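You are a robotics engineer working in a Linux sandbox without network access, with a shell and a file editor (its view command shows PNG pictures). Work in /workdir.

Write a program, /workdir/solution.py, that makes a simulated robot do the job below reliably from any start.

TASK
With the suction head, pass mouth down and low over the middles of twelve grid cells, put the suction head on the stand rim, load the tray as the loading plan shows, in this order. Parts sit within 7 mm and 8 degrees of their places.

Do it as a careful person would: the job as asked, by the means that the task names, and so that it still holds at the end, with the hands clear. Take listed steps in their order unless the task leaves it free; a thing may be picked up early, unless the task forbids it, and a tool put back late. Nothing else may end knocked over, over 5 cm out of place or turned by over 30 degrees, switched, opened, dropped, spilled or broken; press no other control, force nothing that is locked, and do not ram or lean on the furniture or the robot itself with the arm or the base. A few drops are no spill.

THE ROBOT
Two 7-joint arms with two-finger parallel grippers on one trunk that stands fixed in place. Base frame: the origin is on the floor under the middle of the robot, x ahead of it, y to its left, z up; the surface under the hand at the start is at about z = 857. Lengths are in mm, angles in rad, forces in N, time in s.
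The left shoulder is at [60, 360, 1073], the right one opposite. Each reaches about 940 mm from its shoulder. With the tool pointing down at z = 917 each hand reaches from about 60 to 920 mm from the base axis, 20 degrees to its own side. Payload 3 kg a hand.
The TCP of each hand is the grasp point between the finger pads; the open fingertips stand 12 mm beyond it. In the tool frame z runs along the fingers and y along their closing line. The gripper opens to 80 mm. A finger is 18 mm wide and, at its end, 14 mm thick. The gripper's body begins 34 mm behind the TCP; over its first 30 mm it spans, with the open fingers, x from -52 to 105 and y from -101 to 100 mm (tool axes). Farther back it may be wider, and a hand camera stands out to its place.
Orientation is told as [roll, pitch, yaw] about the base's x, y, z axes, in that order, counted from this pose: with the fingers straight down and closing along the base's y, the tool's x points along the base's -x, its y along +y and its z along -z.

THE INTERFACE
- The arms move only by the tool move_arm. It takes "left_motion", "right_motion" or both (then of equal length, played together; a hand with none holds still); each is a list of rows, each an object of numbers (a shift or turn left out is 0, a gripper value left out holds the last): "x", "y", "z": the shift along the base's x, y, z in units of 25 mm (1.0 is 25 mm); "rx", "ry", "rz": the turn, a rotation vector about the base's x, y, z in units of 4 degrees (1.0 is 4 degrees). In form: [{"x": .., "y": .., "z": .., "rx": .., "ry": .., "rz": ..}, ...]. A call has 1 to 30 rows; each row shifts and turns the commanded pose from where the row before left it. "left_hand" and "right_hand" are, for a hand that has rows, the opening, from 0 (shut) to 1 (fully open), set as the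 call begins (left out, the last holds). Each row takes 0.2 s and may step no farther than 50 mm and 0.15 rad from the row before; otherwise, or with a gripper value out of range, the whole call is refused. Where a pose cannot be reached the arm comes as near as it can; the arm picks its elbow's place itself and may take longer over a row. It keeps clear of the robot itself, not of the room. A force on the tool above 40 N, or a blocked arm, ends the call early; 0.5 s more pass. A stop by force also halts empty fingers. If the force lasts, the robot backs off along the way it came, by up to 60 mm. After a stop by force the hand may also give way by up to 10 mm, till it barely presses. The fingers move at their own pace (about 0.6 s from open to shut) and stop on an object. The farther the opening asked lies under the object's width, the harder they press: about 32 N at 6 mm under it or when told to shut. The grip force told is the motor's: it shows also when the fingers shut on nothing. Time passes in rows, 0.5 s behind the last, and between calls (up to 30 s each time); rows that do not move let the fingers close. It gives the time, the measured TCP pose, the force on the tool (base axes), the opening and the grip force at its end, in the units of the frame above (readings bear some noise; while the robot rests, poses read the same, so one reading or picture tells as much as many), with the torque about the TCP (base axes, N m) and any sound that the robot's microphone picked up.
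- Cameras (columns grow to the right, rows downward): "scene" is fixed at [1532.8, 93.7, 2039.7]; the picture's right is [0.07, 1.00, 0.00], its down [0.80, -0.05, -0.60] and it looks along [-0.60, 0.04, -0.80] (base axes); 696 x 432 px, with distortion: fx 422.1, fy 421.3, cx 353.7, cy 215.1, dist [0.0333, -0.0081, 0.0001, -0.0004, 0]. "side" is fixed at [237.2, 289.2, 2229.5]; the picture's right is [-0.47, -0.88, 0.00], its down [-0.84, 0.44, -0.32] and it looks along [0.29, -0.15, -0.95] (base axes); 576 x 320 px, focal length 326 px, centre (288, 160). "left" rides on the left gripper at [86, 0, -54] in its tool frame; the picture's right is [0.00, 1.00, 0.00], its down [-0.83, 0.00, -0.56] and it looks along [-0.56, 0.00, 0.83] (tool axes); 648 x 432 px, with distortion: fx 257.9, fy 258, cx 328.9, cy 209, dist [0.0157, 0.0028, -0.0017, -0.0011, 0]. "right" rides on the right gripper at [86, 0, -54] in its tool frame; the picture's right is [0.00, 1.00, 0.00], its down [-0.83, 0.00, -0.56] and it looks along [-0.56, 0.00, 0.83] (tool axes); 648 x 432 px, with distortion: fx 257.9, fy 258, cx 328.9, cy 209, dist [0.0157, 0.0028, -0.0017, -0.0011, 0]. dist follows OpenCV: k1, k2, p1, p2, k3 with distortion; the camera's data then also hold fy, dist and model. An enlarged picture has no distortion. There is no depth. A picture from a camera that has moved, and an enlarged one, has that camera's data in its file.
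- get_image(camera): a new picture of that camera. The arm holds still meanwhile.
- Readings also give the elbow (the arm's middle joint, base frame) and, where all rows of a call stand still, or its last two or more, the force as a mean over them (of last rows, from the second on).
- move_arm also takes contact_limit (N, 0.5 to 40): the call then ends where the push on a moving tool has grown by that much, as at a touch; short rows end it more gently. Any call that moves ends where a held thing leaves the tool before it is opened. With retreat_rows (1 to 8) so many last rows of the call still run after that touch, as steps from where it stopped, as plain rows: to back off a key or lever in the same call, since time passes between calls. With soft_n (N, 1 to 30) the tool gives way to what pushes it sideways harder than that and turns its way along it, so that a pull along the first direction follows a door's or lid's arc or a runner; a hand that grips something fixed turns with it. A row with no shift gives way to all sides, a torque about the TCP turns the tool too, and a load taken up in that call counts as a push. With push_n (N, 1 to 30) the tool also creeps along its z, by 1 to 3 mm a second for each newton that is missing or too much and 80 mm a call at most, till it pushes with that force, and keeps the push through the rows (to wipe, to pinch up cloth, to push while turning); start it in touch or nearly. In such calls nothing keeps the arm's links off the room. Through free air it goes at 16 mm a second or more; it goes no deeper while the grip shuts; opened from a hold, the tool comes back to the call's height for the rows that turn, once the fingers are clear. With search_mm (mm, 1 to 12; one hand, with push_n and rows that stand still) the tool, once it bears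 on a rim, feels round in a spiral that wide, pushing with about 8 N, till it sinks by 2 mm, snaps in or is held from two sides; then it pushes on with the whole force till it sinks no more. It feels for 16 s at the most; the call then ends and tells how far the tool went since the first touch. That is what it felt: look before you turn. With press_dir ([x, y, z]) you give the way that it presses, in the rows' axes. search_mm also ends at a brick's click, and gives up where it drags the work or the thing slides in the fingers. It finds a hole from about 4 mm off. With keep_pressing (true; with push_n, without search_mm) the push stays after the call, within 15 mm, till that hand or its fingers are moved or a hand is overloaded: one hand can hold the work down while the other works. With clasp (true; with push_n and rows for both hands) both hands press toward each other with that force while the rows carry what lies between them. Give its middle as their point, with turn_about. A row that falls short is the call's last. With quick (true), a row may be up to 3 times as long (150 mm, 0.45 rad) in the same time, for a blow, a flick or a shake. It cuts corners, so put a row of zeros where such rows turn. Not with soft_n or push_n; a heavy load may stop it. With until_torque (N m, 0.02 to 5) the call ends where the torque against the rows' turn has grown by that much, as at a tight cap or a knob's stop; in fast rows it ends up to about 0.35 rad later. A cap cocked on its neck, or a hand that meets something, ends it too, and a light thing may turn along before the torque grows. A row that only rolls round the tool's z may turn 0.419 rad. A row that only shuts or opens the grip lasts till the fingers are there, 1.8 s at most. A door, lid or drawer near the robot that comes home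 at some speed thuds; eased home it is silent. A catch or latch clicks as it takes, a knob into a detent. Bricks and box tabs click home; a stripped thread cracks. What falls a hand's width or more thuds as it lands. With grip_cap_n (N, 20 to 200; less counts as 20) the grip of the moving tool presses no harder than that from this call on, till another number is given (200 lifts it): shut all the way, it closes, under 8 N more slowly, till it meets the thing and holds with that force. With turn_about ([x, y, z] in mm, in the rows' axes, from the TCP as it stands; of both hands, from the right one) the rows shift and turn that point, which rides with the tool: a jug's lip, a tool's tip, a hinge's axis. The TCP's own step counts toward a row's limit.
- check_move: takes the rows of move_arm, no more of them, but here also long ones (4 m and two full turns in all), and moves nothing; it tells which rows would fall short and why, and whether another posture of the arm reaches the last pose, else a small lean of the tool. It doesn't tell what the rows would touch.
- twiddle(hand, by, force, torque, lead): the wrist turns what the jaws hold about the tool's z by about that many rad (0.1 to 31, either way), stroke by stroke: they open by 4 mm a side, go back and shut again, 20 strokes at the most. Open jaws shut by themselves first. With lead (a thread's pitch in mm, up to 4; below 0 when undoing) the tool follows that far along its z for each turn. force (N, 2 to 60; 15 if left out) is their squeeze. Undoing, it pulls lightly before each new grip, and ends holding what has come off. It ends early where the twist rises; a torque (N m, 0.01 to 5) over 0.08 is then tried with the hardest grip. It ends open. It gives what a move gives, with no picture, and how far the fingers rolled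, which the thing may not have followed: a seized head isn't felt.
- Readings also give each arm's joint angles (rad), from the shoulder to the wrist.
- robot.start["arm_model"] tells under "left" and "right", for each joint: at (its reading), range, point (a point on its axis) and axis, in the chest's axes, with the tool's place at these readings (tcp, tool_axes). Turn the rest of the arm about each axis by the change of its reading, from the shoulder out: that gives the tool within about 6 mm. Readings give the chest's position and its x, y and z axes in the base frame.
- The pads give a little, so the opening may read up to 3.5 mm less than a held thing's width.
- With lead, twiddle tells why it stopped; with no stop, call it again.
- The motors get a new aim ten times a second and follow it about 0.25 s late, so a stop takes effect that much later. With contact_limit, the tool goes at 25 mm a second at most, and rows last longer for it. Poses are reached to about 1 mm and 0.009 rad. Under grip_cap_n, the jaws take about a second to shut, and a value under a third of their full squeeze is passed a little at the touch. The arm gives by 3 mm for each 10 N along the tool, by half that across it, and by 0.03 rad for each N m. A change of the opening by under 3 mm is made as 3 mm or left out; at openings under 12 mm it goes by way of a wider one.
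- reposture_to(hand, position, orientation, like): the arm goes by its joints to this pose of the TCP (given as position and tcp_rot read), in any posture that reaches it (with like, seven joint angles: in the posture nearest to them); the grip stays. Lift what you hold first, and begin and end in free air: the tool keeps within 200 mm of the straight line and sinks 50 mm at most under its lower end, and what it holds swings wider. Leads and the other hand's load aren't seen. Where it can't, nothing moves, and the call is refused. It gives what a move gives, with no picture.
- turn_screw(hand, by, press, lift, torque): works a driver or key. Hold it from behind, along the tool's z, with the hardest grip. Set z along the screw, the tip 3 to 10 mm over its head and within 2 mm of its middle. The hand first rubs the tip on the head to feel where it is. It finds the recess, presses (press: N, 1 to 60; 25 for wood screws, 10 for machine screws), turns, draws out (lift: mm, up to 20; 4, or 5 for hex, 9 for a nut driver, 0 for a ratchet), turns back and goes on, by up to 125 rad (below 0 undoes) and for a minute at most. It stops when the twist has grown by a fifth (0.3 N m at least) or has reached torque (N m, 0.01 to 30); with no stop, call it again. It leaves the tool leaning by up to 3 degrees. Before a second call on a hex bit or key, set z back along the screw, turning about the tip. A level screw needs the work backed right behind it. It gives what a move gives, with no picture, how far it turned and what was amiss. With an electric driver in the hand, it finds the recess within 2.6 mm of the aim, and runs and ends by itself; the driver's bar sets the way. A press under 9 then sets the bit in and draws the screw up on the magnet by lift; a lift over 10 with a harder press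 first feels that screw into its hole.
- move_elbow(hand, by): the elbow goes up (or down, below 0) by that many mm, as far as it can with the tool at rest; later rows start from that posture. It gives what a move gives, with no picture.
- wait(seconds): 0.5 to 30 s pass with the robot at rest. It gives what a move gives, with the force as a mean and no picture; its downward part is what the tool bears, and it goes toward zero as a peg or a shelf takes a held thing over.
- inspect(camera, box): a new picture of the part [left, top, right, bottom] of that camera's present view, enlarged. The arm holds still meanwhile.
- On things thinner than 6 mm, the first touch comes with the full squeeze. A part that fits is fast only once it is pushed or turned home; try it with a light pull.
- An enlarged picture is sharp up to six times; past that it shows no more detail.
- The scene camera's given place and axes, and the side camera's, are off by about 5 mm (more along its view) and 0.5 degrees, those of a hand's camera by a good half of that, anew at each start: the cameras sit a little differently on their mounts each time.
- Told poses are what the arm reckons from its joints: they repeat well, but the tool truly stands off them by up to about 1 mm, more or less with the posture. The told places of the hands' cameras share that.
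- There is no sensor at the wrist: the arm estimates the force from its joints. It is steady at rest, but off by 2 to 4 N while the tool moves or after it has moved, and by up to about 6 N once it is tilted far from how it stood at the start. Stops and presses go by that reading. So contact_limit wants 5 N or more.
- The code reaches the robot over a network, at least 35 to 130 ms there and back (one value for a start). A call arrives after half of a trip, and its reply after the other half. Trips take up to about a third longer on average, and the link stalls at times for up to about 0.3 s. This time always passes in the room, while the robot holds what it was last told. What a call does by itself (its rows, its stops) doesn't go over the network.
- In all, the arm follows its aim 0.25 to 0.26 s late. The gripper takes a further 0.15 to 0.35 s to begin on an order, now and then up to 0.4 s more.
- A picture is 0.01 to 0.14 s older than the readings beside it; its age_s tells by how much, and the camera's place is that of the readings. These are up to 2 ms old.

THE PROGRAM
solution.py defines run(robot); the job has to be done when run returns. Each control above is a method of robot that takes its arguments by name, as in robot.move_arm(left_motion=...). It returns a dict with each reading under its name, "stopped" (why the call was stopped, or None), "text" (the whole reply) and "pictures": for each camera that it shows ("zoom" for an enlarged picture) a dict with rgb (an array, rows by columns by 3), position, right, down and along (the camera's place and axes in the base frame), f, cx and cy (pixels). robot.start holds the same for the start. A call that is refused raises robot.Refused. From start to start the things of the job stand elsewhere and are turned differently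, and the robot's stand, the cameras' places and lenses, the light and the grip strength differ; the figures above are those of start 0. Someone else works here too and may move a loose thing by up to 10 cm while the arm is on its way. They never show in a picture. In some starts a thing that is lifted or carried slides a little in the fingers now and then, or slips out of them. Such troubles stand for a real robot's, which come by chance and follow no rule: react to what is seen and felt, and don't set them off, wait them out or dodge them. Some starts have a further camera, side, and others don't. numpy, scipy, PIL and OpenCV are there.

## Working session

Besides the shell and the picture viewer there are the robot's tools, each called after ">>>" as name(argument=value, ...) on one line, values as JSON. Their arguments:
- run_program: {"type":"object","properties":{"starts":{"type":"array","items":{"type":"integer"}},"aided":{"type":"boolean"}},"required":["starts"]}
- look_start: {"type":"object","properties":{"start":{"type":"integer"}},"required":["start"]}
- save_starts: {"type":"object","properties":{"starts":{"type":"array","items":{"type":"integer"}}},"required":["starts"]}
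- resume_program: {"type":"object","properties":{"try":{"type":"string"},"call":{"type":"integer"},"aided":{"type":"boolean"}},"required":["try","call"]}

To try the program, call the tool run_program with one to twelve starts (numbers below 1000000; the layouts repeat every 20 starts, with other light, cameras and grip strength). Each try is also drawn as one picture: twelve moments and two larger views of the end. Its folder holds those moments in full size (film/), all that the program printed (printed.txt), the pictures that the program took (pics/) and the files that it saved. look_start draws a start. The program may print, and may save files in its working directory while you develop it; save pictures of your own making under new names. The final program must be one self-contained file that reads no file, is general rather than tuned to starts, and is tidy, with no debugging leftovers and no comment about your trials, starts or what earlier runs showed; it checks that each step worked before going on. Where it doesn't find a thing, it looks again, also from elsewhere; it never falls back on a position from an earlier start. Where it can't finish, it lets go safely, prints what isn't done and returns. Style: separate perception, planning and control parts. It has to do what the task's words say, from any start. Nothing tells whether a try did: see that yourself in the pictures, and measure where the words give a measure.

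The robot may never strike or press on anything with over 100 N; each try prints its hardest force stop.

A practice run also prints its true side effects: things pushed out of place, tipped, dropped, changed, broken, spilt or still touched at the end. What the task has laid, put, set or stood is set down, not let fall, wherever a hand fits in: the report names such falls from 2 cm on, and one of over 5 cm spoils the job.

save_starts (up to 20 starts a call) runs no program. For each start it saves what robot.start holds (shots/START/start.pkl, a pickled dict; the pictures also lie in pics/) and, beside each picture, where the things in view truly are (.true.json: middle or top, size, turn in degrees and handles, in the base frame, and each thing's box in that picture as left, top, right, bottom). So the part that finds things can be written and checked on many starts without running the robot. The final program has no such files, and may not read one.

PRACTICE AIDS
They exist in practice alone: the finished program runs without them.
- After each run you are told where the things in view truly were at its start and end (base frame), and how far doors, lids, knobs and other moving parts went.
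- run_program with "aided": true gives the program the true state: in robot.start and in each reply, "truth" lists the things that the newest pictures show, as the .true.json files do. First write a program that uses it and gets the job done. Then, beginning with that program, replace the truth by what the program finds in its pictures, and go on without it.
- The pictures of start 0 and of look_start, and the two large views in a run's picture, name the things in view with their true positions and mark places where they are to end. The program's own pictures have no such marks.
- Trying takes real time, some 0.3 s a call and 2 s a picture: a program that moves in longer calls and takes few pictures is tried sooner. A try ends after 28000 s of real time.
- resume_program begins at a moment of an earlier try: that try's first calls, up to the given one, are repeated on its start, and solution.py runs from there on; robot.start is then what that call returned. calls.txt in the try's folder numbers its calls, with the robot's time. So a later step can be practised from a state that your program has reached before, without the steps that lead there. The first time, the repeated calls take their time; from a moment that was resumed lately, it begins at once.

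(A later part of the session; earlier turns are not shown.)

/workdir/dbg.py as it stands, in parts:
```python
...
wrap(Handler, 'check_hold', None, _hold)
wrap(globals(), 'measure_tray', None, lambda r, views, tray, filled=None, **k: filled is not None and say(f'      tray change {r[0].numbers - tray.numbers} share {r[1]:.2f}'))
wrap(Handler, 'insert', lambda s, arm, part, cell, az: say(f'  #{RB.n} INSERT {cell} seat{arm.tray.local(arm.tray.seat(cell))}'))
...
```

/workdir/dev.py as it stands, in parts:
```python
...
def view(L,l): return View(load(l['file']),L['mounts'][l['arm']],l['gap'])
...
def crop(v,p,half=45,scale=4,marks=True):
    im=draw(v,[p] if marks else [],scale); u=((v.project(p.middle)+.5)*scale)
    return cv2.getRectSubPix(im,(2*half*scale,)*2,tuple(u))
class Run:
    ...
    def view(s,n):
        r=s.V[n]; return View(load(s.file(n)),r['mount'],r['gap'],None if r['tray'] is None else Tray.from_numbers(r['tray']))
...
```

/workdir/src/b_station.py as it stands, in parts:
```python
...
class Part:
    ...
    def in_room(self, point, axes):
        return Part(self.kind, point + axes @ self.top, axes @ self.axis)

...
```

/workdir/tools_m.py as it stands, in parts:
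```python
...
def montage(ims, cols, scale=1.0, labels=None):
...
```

>>> run_program(starts=[0,4,10,18,3], aided=true)

```text
start 0: the program ran to its end; ended at 943 s after 450 calls; force stops 0; side effects: none; picture: runs/015_start0/film.png
truly, at the start (base frame, mm): suction head middle [755.0, -151.0, 890.0], turned 169.0 degrees; steel cell grid middle [802.0, 102.0, 817.0], turned -90.0 degrees; stand rim top [850.0, -172.0, 860.0], turned -90.0 degrees; aluminium blank middle [800.0, 479.0, 900.0], turned 169.0 degrees; aluminium blank middle [667.0, 439.0, 900.0], turned -84.0 degrees; aluminium blank middle [574.0, 680.0, 900.0], turned 132.0 degrees; aluminium blank middle [464.0, 435.0, 900.0], turned -41.0 degrees; aluminium blank middle [853.0, 549.0, 900.0], turned -76.0 degrees; aluminium blank middle [494.0, 614.0, 903.0], turned 13.0 degrees; brass blank middle [677.0, 666.0, 900.0], turned 61.0 degrees; brass blank middle [823.0, 682.0, 900.0], turned -18.0 degrees; machined bush middle [545.0, -639.0, 902.0], turned -83.0 degrees; machined bush middle [432.0, -558.0, 899.0], turned 163.0 degrees; machined bush middle [402.0, -661.0, 899.0], turned 58.0 degrees; square cover plate middle [522.0, -285.0, 871.0], turned -89.0 degrees; vent button middle [755.0, -151.0, 922.0], slid to -0.0 (shut 0.0, open 3.0)
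truly, at the end (base frame, mm): suction head middle [851.0, -174.0, 890.0], turned 166.0 degrees; steel cell grid middle [802.0, 101.0, 817.0], turned -90.0 degrees; stand rim top [850.0, -172.0, 860.0], turned -90.0 degrees; aluminium blank middle [771.0, 69.0, 825.0], turned 121.0 degrees; aluminium blank middle [770.0, 3.0, 825.0], turned -118.0 degrees; aluminium blank middle [637.0, 266.0, 853.0], turned 0.0 degrees; aluminium blank middle [704.0, 3.0, 825.0], turned 177.0 degrees; aluminium blank middle [703.0, 69.0, 825.0], turned -171.0 degrees; aluminium blank middle [635.0, 4.0, 825.0], turned -96.0 degrees; brass blank middle [638.0, 131.0, 825.0], turned -5.0 degrees; brass blank middle [703.0, 132.0, 825.0], turned -55.0 degrees; machined bush middle [834.0, 4.0, 824.0], turned -24.0 degrees; machined bush middle [901.0, 5.0, 824.0], turned -68.0 degrees; machined bush middle [419.0, -33.0, 899.0], turned 141.0 degrees; sliding carrier plate middle [780.0, 106.0, 826.0], slid to 0.0 (shut 0.0, open 240.0); steel parts tray middle [801.0, 101.0, 812.0], turned -90.0 degrees
truly, parts that move: vent button slides from 0 (shut) to 3 (open) mm: -0 at the start, -0 to -0 on the way, -0 at the end; sliding carrier plate slides from 0 (shut) to 240 (open) mm: 0 at the start, 0 to 0 on the way, 0 at the end; gauge carriage slides from 0 (shut) to 85 (open) mm: 0 at the start, 0 to 0 on the way, 0 at the end; gauge plunger slides from 0 (shut) to 25 (open) mm: -0 at the start, -0 to -0 on the way, -0 at the end; gauge power key slides from 0 (shut) to 2 (open) mm: -0 at the start, -0 to -0 on the way, -0 at the end; abrasive disc turns from 0 (shut) to 360 (open) degrees: 0 at the start, 0 to 0 on the way, 0 at the end; parts scale tare button slides from 0 (shut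) to 2 (open) mm: -0 at the start, -0 to -0 on the way, -0 at the end
#175 the bush does not go into its cell
#326 the aluminium blank slipped out
#346 the left arm was held up on its way
#403 the aluminium blank slipped out
#422 the left arm was held up on its way
#440 the aluminium blank slipped out
#450    costs[usable] += pose_costs(limb, tray, parts, points[usable], azimuths[usable], tilts[usable], opening)
                     ~~~~~~~~~~^^^^^^^^^^^^^^^^^^^^^^^^^^^^^^^^^^^^^^^^^^^^^^^^^^^^^^^^^^^^^^^^^^^^^^^^^^^^^
  File "solution.py", line 904, in pose_costs
    from_parts, from_furniture, over_ground = clearance(tray, parts, balls, radii)
                                              ~~~~~~~~~^^^^^^^^^^^^^^^^^^^^^^^^^^^
  File "solution.py", line 883, in clearance
    low, high = balls.reshape(-1, 3).min(0) - 110, balls.reshape(-1, 3).max(0) + 110
                ~~~~~~~~~~~~~~~~~~~~~~~~^^^
    return umr_minimum(a, axis, None, out, keepdims, initial, where)
ValueError: zero-size array to reduction operation minimum which has no identity

start 4: the program ran to its end; ended at 195 s after 64 calls; force stops 0; side effects: none; picture: runs/015_start4/film.png
truly, at the start (base frame, mm): suction head middle [793.0, -19.0, 870.0], turned 171.0 degrees; steel cell grid middle [802.0, 151.0, 817.0], turned -90.0 degrees; stand rim top [850.0, -122.0, 860.0], turned -90.0 degrees; aluminium blank middle [471.0, 625.0, 903.0], turned 101.0 degrees; aluminium blank middle [814.0, 681.0, 900.0], turned 53.0 degrees; aluminium blank middle [717.0, 480.0, 900.0], turned -121.0 degrees; aluminium blank middle [837.0, 578.0, 900.0], turned -128.0 degrees; aluminium blank middle [462.0, 503.0, 903.0], turned -162.0 degrees; aluminium blank middle [670.0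, 707.0, 900.0], turned -99.0 degrees; brass blank middle [586.0, 490.0, 900.0], turned 151.0 degrees; brass blank middle [787.0, 493.0, 900.0], turned 90.0 degrees; machined bush middle [348.0, -479.0, 899.0], turned -46.0 degrees; machined bush middle [563.0, -497.0, 902.0], turned -96.0 degrees; machined bush middle [444.0, -516.0, 899.0], turned -132.0 degrees; square cover plate middle [522.0, -235.0, 871.0], turned -89.0 degrees; vent button middle [795.0, 13.0, 866.0], slid to -0.0 (shut 0.0, open 3.0)
truly, at the end (base frame, mm): suction head middle [793.0, -19.0, 870.0], turned 171.0 degrees; steel cell grid middle [802.0, 151.0, 817.0], turned -90.0 degrees; stand rim top [850.0, -122.0, 860.0], turned -90.0 degrees; aluminium blank middle [471.0, 625.0, 903.0], turned 101.0 degrees; aluminium blank middle [814.0, 681.0, 900.0], turned 53.0 degrees; aluminium blank middle [717.0, 480.0, 900.0], turned -121.0 degrees; aluminium blank middle [837.0, 578.0, 900.0], turned -128.0 degrees; aluminium blank middle [462.0, 503.0, 903.0], turned -162.0 degrees; aluminium blank middle [670.0, 707.0, 900.0], turned -99.0 degrees; brass blank middle [586.0, 490.0, 900.0], turned 151.0 degrees; brass blank middle [787.0, 493.0, 900.0], turned 90.0 degrees; machined bush middle [348.0, -479.0, 899.0], turned -46.0 degrees; machined bush middle [563.0, -497.0, 902.0], turned -96.0 degrees; machined bush middle [444.0, -516.0, 899.0], turned -132.0 degrees; square cover plate middle [522.0, -235.0, 871.0], turned -89.0 degrees; square cover plate middle [484.0, 624.0, 871.0], turned -89.0 degrees
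truly, parts that move: vent button slides from 0 (shut) to 3 (open) mm: -0 at the start, -0 to -0 on the way, -0 at the end; gauge carriage slides from 0 (shut) to 85 (open) mm: 0 at the start, 0 to 0 on the way, 0 at the end; gauge power key slides from 0 (shut) to 2 (open) mm: -0 at the start, -0 to -0 on the way, -0 at the end; abrasive disc turns from 0 (shut) to 360 (open) degrees: 0 at the start, 0 to 0 on the way, 0 at the end; sliding carrier plate slides from 0 (shut) to 240 (open) mm: 0 at the start, 0 to 0 on the way, 0 at the end
#56 the suction head is not where it was
#64    costs[usable] += pose_costs(limb, tray, parts, points[usable], azimuths[usable], tilts[usable], opening)
                     ~~~~~~~~~~^^^^^^^^^^^^^^^^^^^^^^^^^^^^^^^^^^^^^^^^^^^^^^^^^^^^^^^^^^^^^^^^^^^^^^^^^^^^^
  File "solution.py", line 904, in pose_costs
    from_parts, from_furniture, over_ground = clearance(tray, parts, balls, radii)
                                              ~~~~~~~~~^^^^^^^^^^^^^^^^^^^^^^^^^^^
  File "solution.py", line 883, in clearance
    low, high = balls.reshape(-1, 3).min(0) - 110, balls.reshape(-1, 3).max(0) + 110
                ~~~~~~~~~~~~~~~~~~~~~~~~^^^
    return umr_minimum(a, axis, None, out, keepdims, initial, where)
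ValueError: zero-size array to reduction operation minimum which has no identity

start 10: the program ran to its end; ended at 1104 s after 570 calls; force stops 0; side effects: none; picture: runs/015_start10/film.png
truly, at the start (base frame, mm): suction head middle [792.0, -110.0, 890.0], turned -70.0 degrees; steel cell grid middle [802.0, 152.0, 817.0], turned -90.0 degrees; stand rim top [850.0, -122.0, 860.0], turned -90.0 degrees; aluminium blank middle [631.0, 707.0, 900.0], turned -118.0 degrees; aluminium blank middle [537.0, 526.0, 902.0], turned 148.0 degrees; aluminium blank middle [525.0, 620.0, 902.0], turned -87.0 degrees; aluminium blank middle [829.0, 531.0, 900.0], turned 19.0 degrees; aluminium blank middle [737.0, 562.0, 903.0], turned -90.0 degrees; aluminium blank middle [828.0, 611.0, 900.0], turned -146.0 degrees; brass blank middle [845.0, 675.0, 900.0], turned 5.0 degrees; brass blank middle [657.0, 490.0, 900.0], turned 128.0 degrees; machined bush middle [470.0, -543.0, 899.0], turned 144.0 degrees; machined bush middle [379.0, -541.0, 899.0], turned -16.0 degrees; machined bush middle [614.0, -526.0, 902.0], turned -84.0 degrees; square cover plate middle [496.0, 526.0, 871.0], turned -86.0 degrees; square cover plate middle [522.0, -235.0, 871.0], turned -89.0 degrees
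truly, at the end (base frame, mm): suction head middle [850.0, -124.0, 890.0], turned -60.0 degrees; steel cell grid middle [802.0, 151.0, 817.0], turned -90.0 degrees; stand rim top [850.0, -122.0, 860.0], turned -90.0 degrees; aluminium blank middle [695.0, 564.0, 900.0], turned -82.0 degrees; aluminium blank middle [703.0, 54.0, 825.0], turned 112.0 degrees; aluminium blank middle [637.0, 55.0, 825.0], turned -126.0 degrees; aluminium blank middle [771.0, 120.0, 825.0], turned -24.0 degrees; aluminium blank middle [704.0, 119.0, 825.0], turned -64.0 degrees; aluminium blank middle [637.0, 120.0, 825.0], turned -147.0 degrees; brass blank middle [637.0, 181.0, 825.0], turned 18.0 degrees; brass blank middle [703.0, 183.0, 825.0], turned 163.0 degrees; machined bush middle [418.0, 19.0, 899.0], turned -141.0 degrees; machined bush middle [833.0, 119.0, 824.0], turned 156.0 degrees; machined bush middle [833.0, 53.0, 824.0], turned -22.0 degrees; square cover plate middle [522.0, -235.0, 871.0], turned -89.0 degrees; red-ringed short bush middle [621.0, -591.0, 902.0], turned -84.0 degrees
truly, parts that move: vent button slides from 0 (shut) to 3 (open) mm: -0 at the start, -0 to -0 on the way, -0 at the end; sliding carrier plate slides from 0 (shut) to 240 (open) mm: 0 at the start, 0 to 0 on the way, 0 at the end; gauge carriage slides from 0 (shut) to 85 (open) mm: 0 at the start, 0 to 0 on the way, 0 at the end; gauge power key slides from 0 (shut) to 2 (open) mm: -0 at the start, -0 to -0 on the way, -0 at the end; gauge plunger slides from 0 (shut) to 25 (open) mm: -0 at the start, -0 to -0 on the way, -0 at the end; abrasive disc turns from 0 (shut) to 360 (open) degrees: 0 at the start, 0 to 0 on the way, 0 at the end
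#151 the bush does not go into its cell
#214 the bush does not go into its cell
#231 the aluminium blank is not where it was
#399 the bush does not go into its cell
#440 the aluminium blank slipped out
#483 the bush does not go into its cell
#502 the aluminium blank slipped out
#561 the bush does not go into its cell
#570    costs[usable] += pose_costs(limb, tray, parts, points[usable], azimuths[usable], tilts[usable], opening)
                     ~~~~~~~~~~^^^^^^^^^^^^^^^^^^^^^^^^^^^^^^^^^^^^^^^^^^^^^^^^^^^^^^^^^^^^^^^^^^^^^^^^^^^^^
  File "solution.py", line 904, in pose_costs
    from_parts, from_furniture, over_ground = clearance(tray, parts, balls, radii)
                                              ~~~~~~~~~^^^^^^^^^^^^^^^^^^^^^^^^^^^
  File "solution.py", line 883, in clearance
    low, high = balls.reshape(-1, 3).min(0) - 110, balls.reshape(-1, 3).max(0) + 110
                ~~~~~~~~~~~~~~~~~~~~~~~~^^^
    return umr_minimum(a, axis, None, out, keepdims, initial, where)
ValueError: zero-size array to reduction operation minimum which has no identity

start 18: the program ran to its end; ended at 515 s after 232 calls; force stops 0; side effects: none; picture: runs/015_start18/film.png
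truly, at the start (base frame, mm): suction head middle [693.0, -468.0, 890.0], turned 178.0 degrees; steel cell grid middle [802.0, -198.0, 817.0], turned -90.0 degrees; stand rim top [850.0, -472.0, 860.0], turned -90.0 degrees; aluminium blank middle [542.0, 215.0, 902.0], turned -51.0 degrees; aluminium blank middle [798.0, 245.0, 900.0], turned 115.0 degrees; aluminium blank middle [862.0, 453.0, 900.0], turned 58.0 degrees; aluminium blank middle [861.0, 372.0, 900.0], turned 129.0 degrees; aluminium blank middle [806.0, 161.0, 900.0], turned 178.0 degrees; aluminium blank middle [747.0, 362.0, 900.0], turned -148.0 degrees; brass blank middle [890.0, 240.0, 900.0], turned -125.0 degrees; brass blank middle [537.0, 382.0, 900.0], turned 126.0 degrees; machined bush middle [533.0, -923.0, 902.0], turned -90.0 degrees; machined bush middle [500.0, -806.0, 899.0], turned -110.0 degrees; machined bush middle [418.0, -878.0, 899.0], turned 54.0 degrees; gauge power key middle [674.0, 520.0, 1021.0], slid to -0.0 (shut 0.0, open 2.0); marker pen middle [530.0, 600.0, 879.0], turned -98.0 degrees
truly, at the end (base frame, mm): suction head middle [851.0, -474.0, 890.0], turned 180.0 degrees; steel cell grid middle [802.0, -198.0, 817.0], turned -90.0 degrees; stand rim top [850.0, -472.0, 860.0], turned -90.0 degrees; aluminium blank middle [640.0, 63.0, 878.0], turned 2.0 degrees; aluminium blank middle [798.0, 245.0, 900.0], turned 115.0 degrees; aluminium blank middle [862.0, 453.0, 900.0], turned 58.0 degrees; aluminium blank middle [861.0, 372.0, 900.0], turned 129.0 degrees; aluminium blank middle [771.0, -231.0, 825.0], turned 147.0 degrees; aluminium blank middle [747.0, 362.0, 900.0], turned -148.0 degrees; brass blank middle [890.0, 240.0, 900.0], turned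 -125.0 degrees; brass blank middle [537.0, 382.0, 900.0], turned 126.0 degrees; machined bush middle [834.0, -296.0, 824.0], turned -38.0 degrees; machined bush middle [901.0, -296.0, 824.0], turned -60.0 degrees; machined bush middle [833.0, -231.0, 824.0], turned 119.0 degrees; blank carrier middle [670.0, 245.0, 876.0], turned -90.0 degrees; square cover plate middle [512.0, 175.0, 871.0], turned -91.0 degrees
truly, parts that move: gauge power key slides from 0 (shut) to 2 (open) mm: -0 at the start, -0 to -0 on the way, -0 at the end; vent button slides from 0 (shut) to 3 (open) mm: -0 at the start, -0 to -0 on the way, -0 at the end; sliding carrier plate slides from 0 (shut) to 240 (open) mm: 0 at the start, 0 to 0 on the way, 0 at the end; gauge carriage slides from 0 (shut) to 85 (open) mm: 0 at the start, 0 to 0 on the way, 0 at the end; gauge plunger slides from 0 (shut) to 25 (open) mm: -0 at the start, -0 to -0 on the way, -0 at the end; press lever turns from 0 (shut) to 70 (open) degrees: -0 at the start, -0 to -0 on the way, -0 at the end; parts scale tare button slides from 0 (shut) to 2 (open) mm: -0 at the start, -0 to -0 on the way, -0 at the end; abrasive disc turns from 0 (shut) to 360 (open) degrees: 0 at the start, 0 to 0 on the way, 0 at the end
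#178 the aluminium blank slipped out
#220 the aluminium blank slipped out
#232    costs[usable] += pose_costs(limb, tray, parts, points[usable], azimuths[usable], tilts[usable], opening)
                     ~~~~~~~~~~^^^^^^^^^^^^^^^^^^^^^^^^^^^^^^^^^^^^^^^^^^^^^^^^^^^^^^^^^^^^^^^^^^^^^^^^^^^^^
  File "solution.py", line 904, in pose_costs
    from_parts, from_furniture, over_ground = clearance(tray, parts, balls, radii)
                                              ~~~~~~~~~^^^^^^^^^^^^^^^^^^^^^^^^^^^
  File "solution.py", line 883, in clearance
    low, high = balls.reshape(-1, 3).min(0) - 110, balls.reshape(-1, 3).max(0) + 110
                ~~~~~~~~~~~~~~~~~~~~~~~~^^^
    return umr_minimum(a, axis, None, out, keepdims, initial, where)
ValueError: zero-size array to reduction operation minimum which has no identity

start 3: the program ran to its end; ended at 826 s after 388 calls; force stops 0; side effects: none; picture: runs/015_start3/film.png
truly, at the start (base frame, mm): suction head middle [789.0, -189.0, 890.0], turned -104.0 degrees; steel cell grid middle [802.0, 51.0, 817.0], turned -90.0 degrees; stand rim top [850.0, -222.0, 860.0], turned -90.0 degrees; aluminium blank middle [594.0, 594.0, 900.0], turned 108.0 degrees; aluminium blank middle [827.0, 450.0, 900.0], turned -123.0 degrees; aluminium blank middle [534.0, 454.0, 903.0], turned 136.0 degrees; aluminium blank middle [898.0, 484.0, 900.0], turned 151.0 degrees; aluminium blank middle [825.0, 562.0, 900.0], turned -77.0 degrees; aluminium blank middle [754.0, 387.0, 900.0], turned -174.0 degrees; brass blank middle [711.0, 653.0, 900.0], turned 22.0 degrees; brass blank middle [805.0, 636.0, 900.0], turned -142.0 degrees; machined bush middle [438.0, -558.0, 899.0], turned 40.0 degrees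; machined bush middle [515.0, -626.0, 902.0], turned -88.0 degrees; machined bush middle [529.0, -553.0, 899.0], turned 38.0 degrees; vent button middle [789.0, -189.0, 922.0], slid to -0.0 (shut 0.0, open 3.0); square cover plate middle [522.0, -335.0, 871.0], turned -89.0 degrees
truly, at the end (base frame, mm): suction head middle [851.0, -224.0, 890.0], turned -107.0 degrees; steel cell grid middle [803.0, 51.0, 817.0], turned -90.0 degrees; stand rim top [850.0, -222.0, 860.0], turned -90.0 degrees; aluminium blank middle [636.0, 19.0, 825.0], turned 36.0 degrees; aluminium blank middle [772.0, 19.0, 825.0], turned 124.0 degrees; aluminium blank middle [704.0, -45.0, 825.0], turned 112.0 degrees; aluminium blank middle [704.0, 19.0, 825.0], turned 85.0 degrees; aluminium blank middle [636.0, -46.0, 825.0], turned -150.0 degrees; aluminium blank middle [771.0, -46.0, 825.0], turned 154.0 degrees; brass blank middle [637.0, 80.0, 825.0], turned -56.0 degrees; brass blank middle [702.0, 79.0, 825.0], turned -170.0 degrees; machined bush middle [833.0, 19.0, 824.0], turned -163.0 degrees; machined bush middle [901.0, -46.0, 824.0], turned -37.0 degrees; machined bush middle [834.0, -46.0, 824.0], turned 140.0 degrees; square cover plate middle [517.0, 535.0, 871.0], turned -93.0 degrees; red-ringed short bush middle [584.0, -688.0, 902.0], turned -88.0 degrees
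truly, parts that move: vent button slides from 0 (shut) to 3 (open) mm: -0 at the start, -0 to -0 on the way, -0 at the end; sliding carrier plate slides from 0 (shut) to 240 (open) mm: 0 at the start, 0 to 0 on the way, 0 at the end; gauge carriage slides from 0 (shut) to 85 (open) mm: 0 at the start, 0 to 0 on the way, 0 at the end; gauge power key slides from 0 (shut) to 2 (open) mm: -0 at the start, -0 to -0 on the way, -0 at the end; abrasive disc turns from 0 (shut) to 360 (open) degrees: 0 at the start, 0 to 0 on the way, 0 at the end; gauge plunger slides from 0 (shut) to 25 (open) mm: -0 at the start, -0 to -0 on the way, -0 at the end
#133 the bush does not go into its cell
#388 done
```

```bash
cd /workdir; cat > lg.sh <<'E'
#!/bin/bash
# lg.sh runprefix from to
awk -v a=$2 -v b=$3 '{ if (match($0,/#[0-9]+/)) n=substr($0,RSTART+1,RLENGTH-1)+0; if (n>=a && n<=b) print }' runs/$1/log.txt | grep -v "tray change" | sed 's/  */ /g; s/\[ /[/g; s/ \]/]/g; s/true tilt/tt/' | cut -c1-${4:-200}
E
chmod +x lg.sh; ./lg.sh 015_start3 98 175; echo; ./lg.sh 015_start0 150 176;echo; ./lg.sh 015_start10 120 152
```

```text
 #99 released off[0.3 0.3 0.2] lean 0 err[1. -0.4 -0.6] tt 0
#99 t244 PICK right bush top[529.9 -553.5 926.] lean 0 tilt 0.75 swing 1.1 hold 0.75 cost 2.4
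 #102 review bush top[529.8 -552.9 923.] lean 2 err[1.1 -1. -5.] tt 0
 #104 review bush top[529.5 -553.4 926.1] lean 1 err[0.9 -0.6 -1.9] tt 0
 #108 hold 0.77 side -0.1 top[3.9 0.1 -0.4] s0.36 gap 25.3 foot[-274. -602.5 55.9] lean 1 q3 -1.5 err[1.5 -0.5 0.1] tt 0
 #108 INSERT (4, 3) seat[98.1 -95.3 -45.]
 #111 hold 0.82 side 0.9 top[7.4 0.1 -2.] s0.30 gap 25.3 foot[48.9 -112.4 22.9] lean 3 q3 0.3 err[0.8 -0.2 3.] tt 1
 #114 hold 0.82 side 0.9 top[7.7 0.2 -2.1] s0.36 gap 25.3 foot[98.4 -95.7 -34.1] lean 1 q3 0.4 err[1. -0.9 3.8] tt 4
 #117 hold 0.83 side 1.2 top[7.5 0.4 -2.1] s0.31 gap 25.3 foot[50.5 -112.8 10.2] lean 1 q3 0.2 err[0.4 -0.9 3.1] tt 4
 #120 hold 0.82 side 1.0 top[8. 0.2 -2.2] s0.41 gap 25.3 foot[98.6 -94.6 -35.3] lean 1 q3 0.3 err[0.8 -1. 3.6] tt 4
 #123 hold 0.83 side 1.3 top[7.6 0.5 -2.2] s0.29 gap 25.3 foot[50.2 -113.2 11.5] lean 2 q3 0.2 err[0.2 -0.5 3.5] tt 4
 #126 hold 0.81 side 1.1 top[7.8 0.3 -2.1] s0.41 gap 25.3 foot[100. -94.6 -33.1] lean 2 q3 0.3 err[1. -0.9 2.7] tt 5
 #129 hold 0.83 side 1.5 top[7.8 0.3 -2.1] s0.30 gap 25.3 foot[50.1 -112.4 11.4] lean 2 q3 0.2 err[0.1 -0.7 3.3] tt 4
 #132 hold 0.81 side 1.3 top[7.9 0.3 -2.1] s0.38 gap 25.3 foot[99.8 -94. -33.3] lean 2 q3 0.3 err[1. -0.8 3.6] tt 5
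#133 !! the bush does not go into its cell
 #133 SET at [418.5 -17.1 868.9] tilt 0.81
 #136 hold 0.75 side 1.5 top[4.7 0.1 -0.8] s0.37 gap 25.3 foot[-382.8 -64.8 52.] lean 4 q3 -0.4 err[1.6 0.1 0.8] tt 4
 #138 STOP stopped in row 4 (right hand): the force on the tool changed
 #142 released off[-0.2 -1.5 -0.1] lean 0 err[1.1 -0.5 -1.2] tt 0
#142 t328 PICK right bush top[418.2 -18.6 926.8] lean 0 tilt 0.50 swing 1.0 hold 0.50 cost 0.5
 #145 review bush top[418.5 -18.8 926.2] lean 4 err[-0.2 -0.3 -1.7] tt 0
 #147 review bush top[418. -18.5 926.3] lean 3 err[-0.4 -0.3 -1.6] tt 0
 #150 hold 0.50 side 0.2 top[1.1 0.1 -1.7] s0.43 gap 25.3 foot[-384.4 -65.7 55.3] lean 0 q3 -0.5 err[1.1 -1.1 -0.8] tt 0
 #150 INSERT (3, 3) seat[31.1 -95. -45.]
 #153 hold 0.50 side 0.2 top[1.1 0.1 -1.7] s0.51 gap 25.3 foot[-15.8 -113.4 19.5] lean 1 q3 0.1 err[1. -0.5 -0.6] tt 0
 #156 hold 0.50 side 0.2 top[1.3 0.1 -2.] s0.47 gap 25.3 foot[31.6 -94.6 -38.8] lean 0 q3 0.1 err[1.9 -0.6 -0.8] tt 1
 #160 released off[0.9 0.4 2.5] lean 5 err[3.6 0.5 1.6] tt 0
#160 t363 PICK right bush top[438.8 -558.7 926.4] lean 0 tilt 0.55 swing 1.6 hold 0.55 cost 1.4
 #164 review bush top[438.6 -559.3 926.9] lean 0 err[0.5 -1.1 -1.1] tt 0
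 #166 review bush top[438.4 -559.4 927.1] lean 0 err[0.3 -1.4 -0.9] tt 0
 #169 hold 0.56 side 0.2 top[0.9 -0. -1.7] s0.49 gap 25.3 foot[-363.6 -607.8 54.5] lean 1 q3 -0.2 err[1.2 -0.5 -0.4] tt 0
 #169 INSERT (3, 2) seat[31.2 -30.1 -45.]
 #172 hold 0.56 side 0.2 top[1.6 0. -2.4] s0.48 gap 25.3 foot[-8.4 -60.3 12.1] lean 1 q3 0.6 err[1.2 -1.1 0.1] tt 0
 #175 hold 0.55 side 0.2 top[0.8 0.1 -1.7] s0.50 gap 25.3 foot[31.5 -30.3 -39.4] lean 0 q3 0.6 err[1.7 -1. -0.6] tt 1

 #150 hold 0.70 side -0.8 top[2.2 -0. 0.7] s0.40 gap 25.2 foot[-401.6 -761.1 54.3] lean 3 q3 -0.9 err[0.5 -1.5 -3.9] tt 0
 #150 INSERT (3, 2) seat[30.8 -30.4 -45.]
 #153 hold 0.80 side -0.4 top[10.1 0.3 -3.4] s0.31 gap 25.2 foot[-13. -60.8 19.8] lean 5 q3 0.5 err[1.8 -1.3 4.4] tt 2
 #156 hold 0.81 side 1.1 top[10.5 0.2 -3.5] s0.41 gap 25.2 foot[29.2 -30. -31.7] lean 1 q3 0.5 err[1.4 -1.1 4.2] tt 3
 #159 hold 0.84 side 0.7 top[11.1 0.3 -4.] s0.31 gap 25.2 foot[-11. -60.5 12.4] lean 1 q3 0.4 err[0.4 -1.5 5.2] tt 4
 #162 hold 0.81 side 0.8 top[10.2 0.1 -3.4] s0.37 gap 25.2 foot[31.2 -29.7 -31.4] lean 2 q3 0.5 err[1.4 -1.5 4.4] tt 5
 #165 hold 0.83 side 0.6 top[10.2 0.2 -3.3] s0.32 gap 25.2 foot[-11.3 -60.1 11.3] lean 1 q3 0.4 err[0.7 -2. 4.1] tt 4
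 #168 hold 0.81 side 0.9 top[10.2 0.2 -3.3] s0.41 gap 25.2 foot[31.2 -29.3 -31.6] lean 1 q3 0.5 err[0.9 -1.1 4.4] tt 5
 #171 hold 0.84 side 0.3 top[10.6 0.1 -3.5] s0.33 gap 25.2 foot[-10.9 -60.5 11.9] lean 1 q3 0.4 err[0.5 -2.4 5.] tt 4
 #174 hold 0.80 side 0.4 top[9.7 0.2 -3.] s0.36 gap 25.2 foot[31.2 -28.8 -32.6] lean 2 q3 0.5 err[1.2 -1.7 3.2] tt 5
#175 !! the bush does not go into its cell
 #175 SET at [418.7 -32.2 869.8] tilt 0.80

 #121 review bush top[419.6 18.7 926.6] lean 0 err[0.4 0.7 -1.4] tt 0
 #123 review bush top[419.3 18.9 926.1] lean 1 err[0.8 0.8 -1.9] tt 0
 #126 hold 0.76 side 1.1 top[4.1 0.1 -0.8] s0.36 gap 25.5 foot[-382.9 -129.7 57.5] lean 1 q3 -0.2 err[0. 0.3 1.3] tt 0
 #126 INSERT (4, 3) seat[98.2 -95.5 -45.]
 #129 refind failed bush top[852.9 69.5 908.3] lean 1 s0.24
 #129 refind failed bush top[852.9 69.5 908.3] lean 1 s0.24
 #129 hold 0.76 side 1.1 top[4.1 0.1 -0.8] s0.24 gap 25.5 foot[51. -78.5 10.6] lean 1 q3 0.3 err[0.3 0.2 0.3] tt 1
 #132 hold 0.76 side 4.1 top[7.2 0.1 -2.3] s0.34 gap 25.5 foot[100.8 -92.2 -34.6] lean 4 q3 0.4 err[2.6 1.8 3.9] tt 1
 #135 hold 0.82 side -0.5 top[7. -0.2 -2.] s0.35 gap 25.5 foot[45.8 -80.7 11.5] lean 4 q3 0.3 err[0.3 0.1 4.1] tt 0
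 #138 hold 0.80 side -0.1 top[6.5 -0.2 -1.8] s0.45 gap 25.5 foot[98.6 -95.9 -35.4] lean 1 q3 0.4 err[-0. 0.3 2.5] tt 4
 #141 hold 0.80 side 0.0 top[6.3 -0.2 -1.8] s0.32 gap 25.5 foot[52.1 -78.1 11.8] lean 0 q3 0.3 err[0.6 0.2 2.7] tt 3
 #144 hold 0.81 side -0.4 top[6.6 -0.2 -1.7] s0.45 gap 25.5 foot[97.6 -96.1 -35.2] lean 1 q3 0.4 err[-0.5 0.2 3.5] tt 3
 #147 hold 0.81 side 0.4 top[6.9 -0.2 -2.] s0.34 gap 25.5 foot[51.7 -77.1 10.7] lean 0 q3 0.3 err[0.3 0. 3.3] tt 4
 #150 hold 0.81 side -0.0 top[7. -0.1 -1.9] s0.47 gap 25.5 foot[97.9 -95.6 -35.4] lean 0 q3 0.4 err[-0.5 0.4 3.1] tt 4
#151 !! the bush does not go into its cell
 #151 SET at [417.7 19.3 869.6] tilt 0.81
```

```bash
cd /workdir; python - <<'E'
exec(open('dev.py').read())
ims=[]
for d,n,m in (('015_start3',108,111),('015_start3',111,114),('015_start0',153,156)):
    R=Run(d); v=R.view(n); p=Part(*R.V[m]['held']).in_room(v.tool_point,v.tool_axes); q=replace(p,top=p.top+29*p.axis)
    ims.append(crop(v,q,55,4)); ims.append(crop(v,q,55,4,False))
cv2.imwrite('v/a.png',montage(ims[::2]+ims[1::2],3,1))
E
```

```text
(no output)
```

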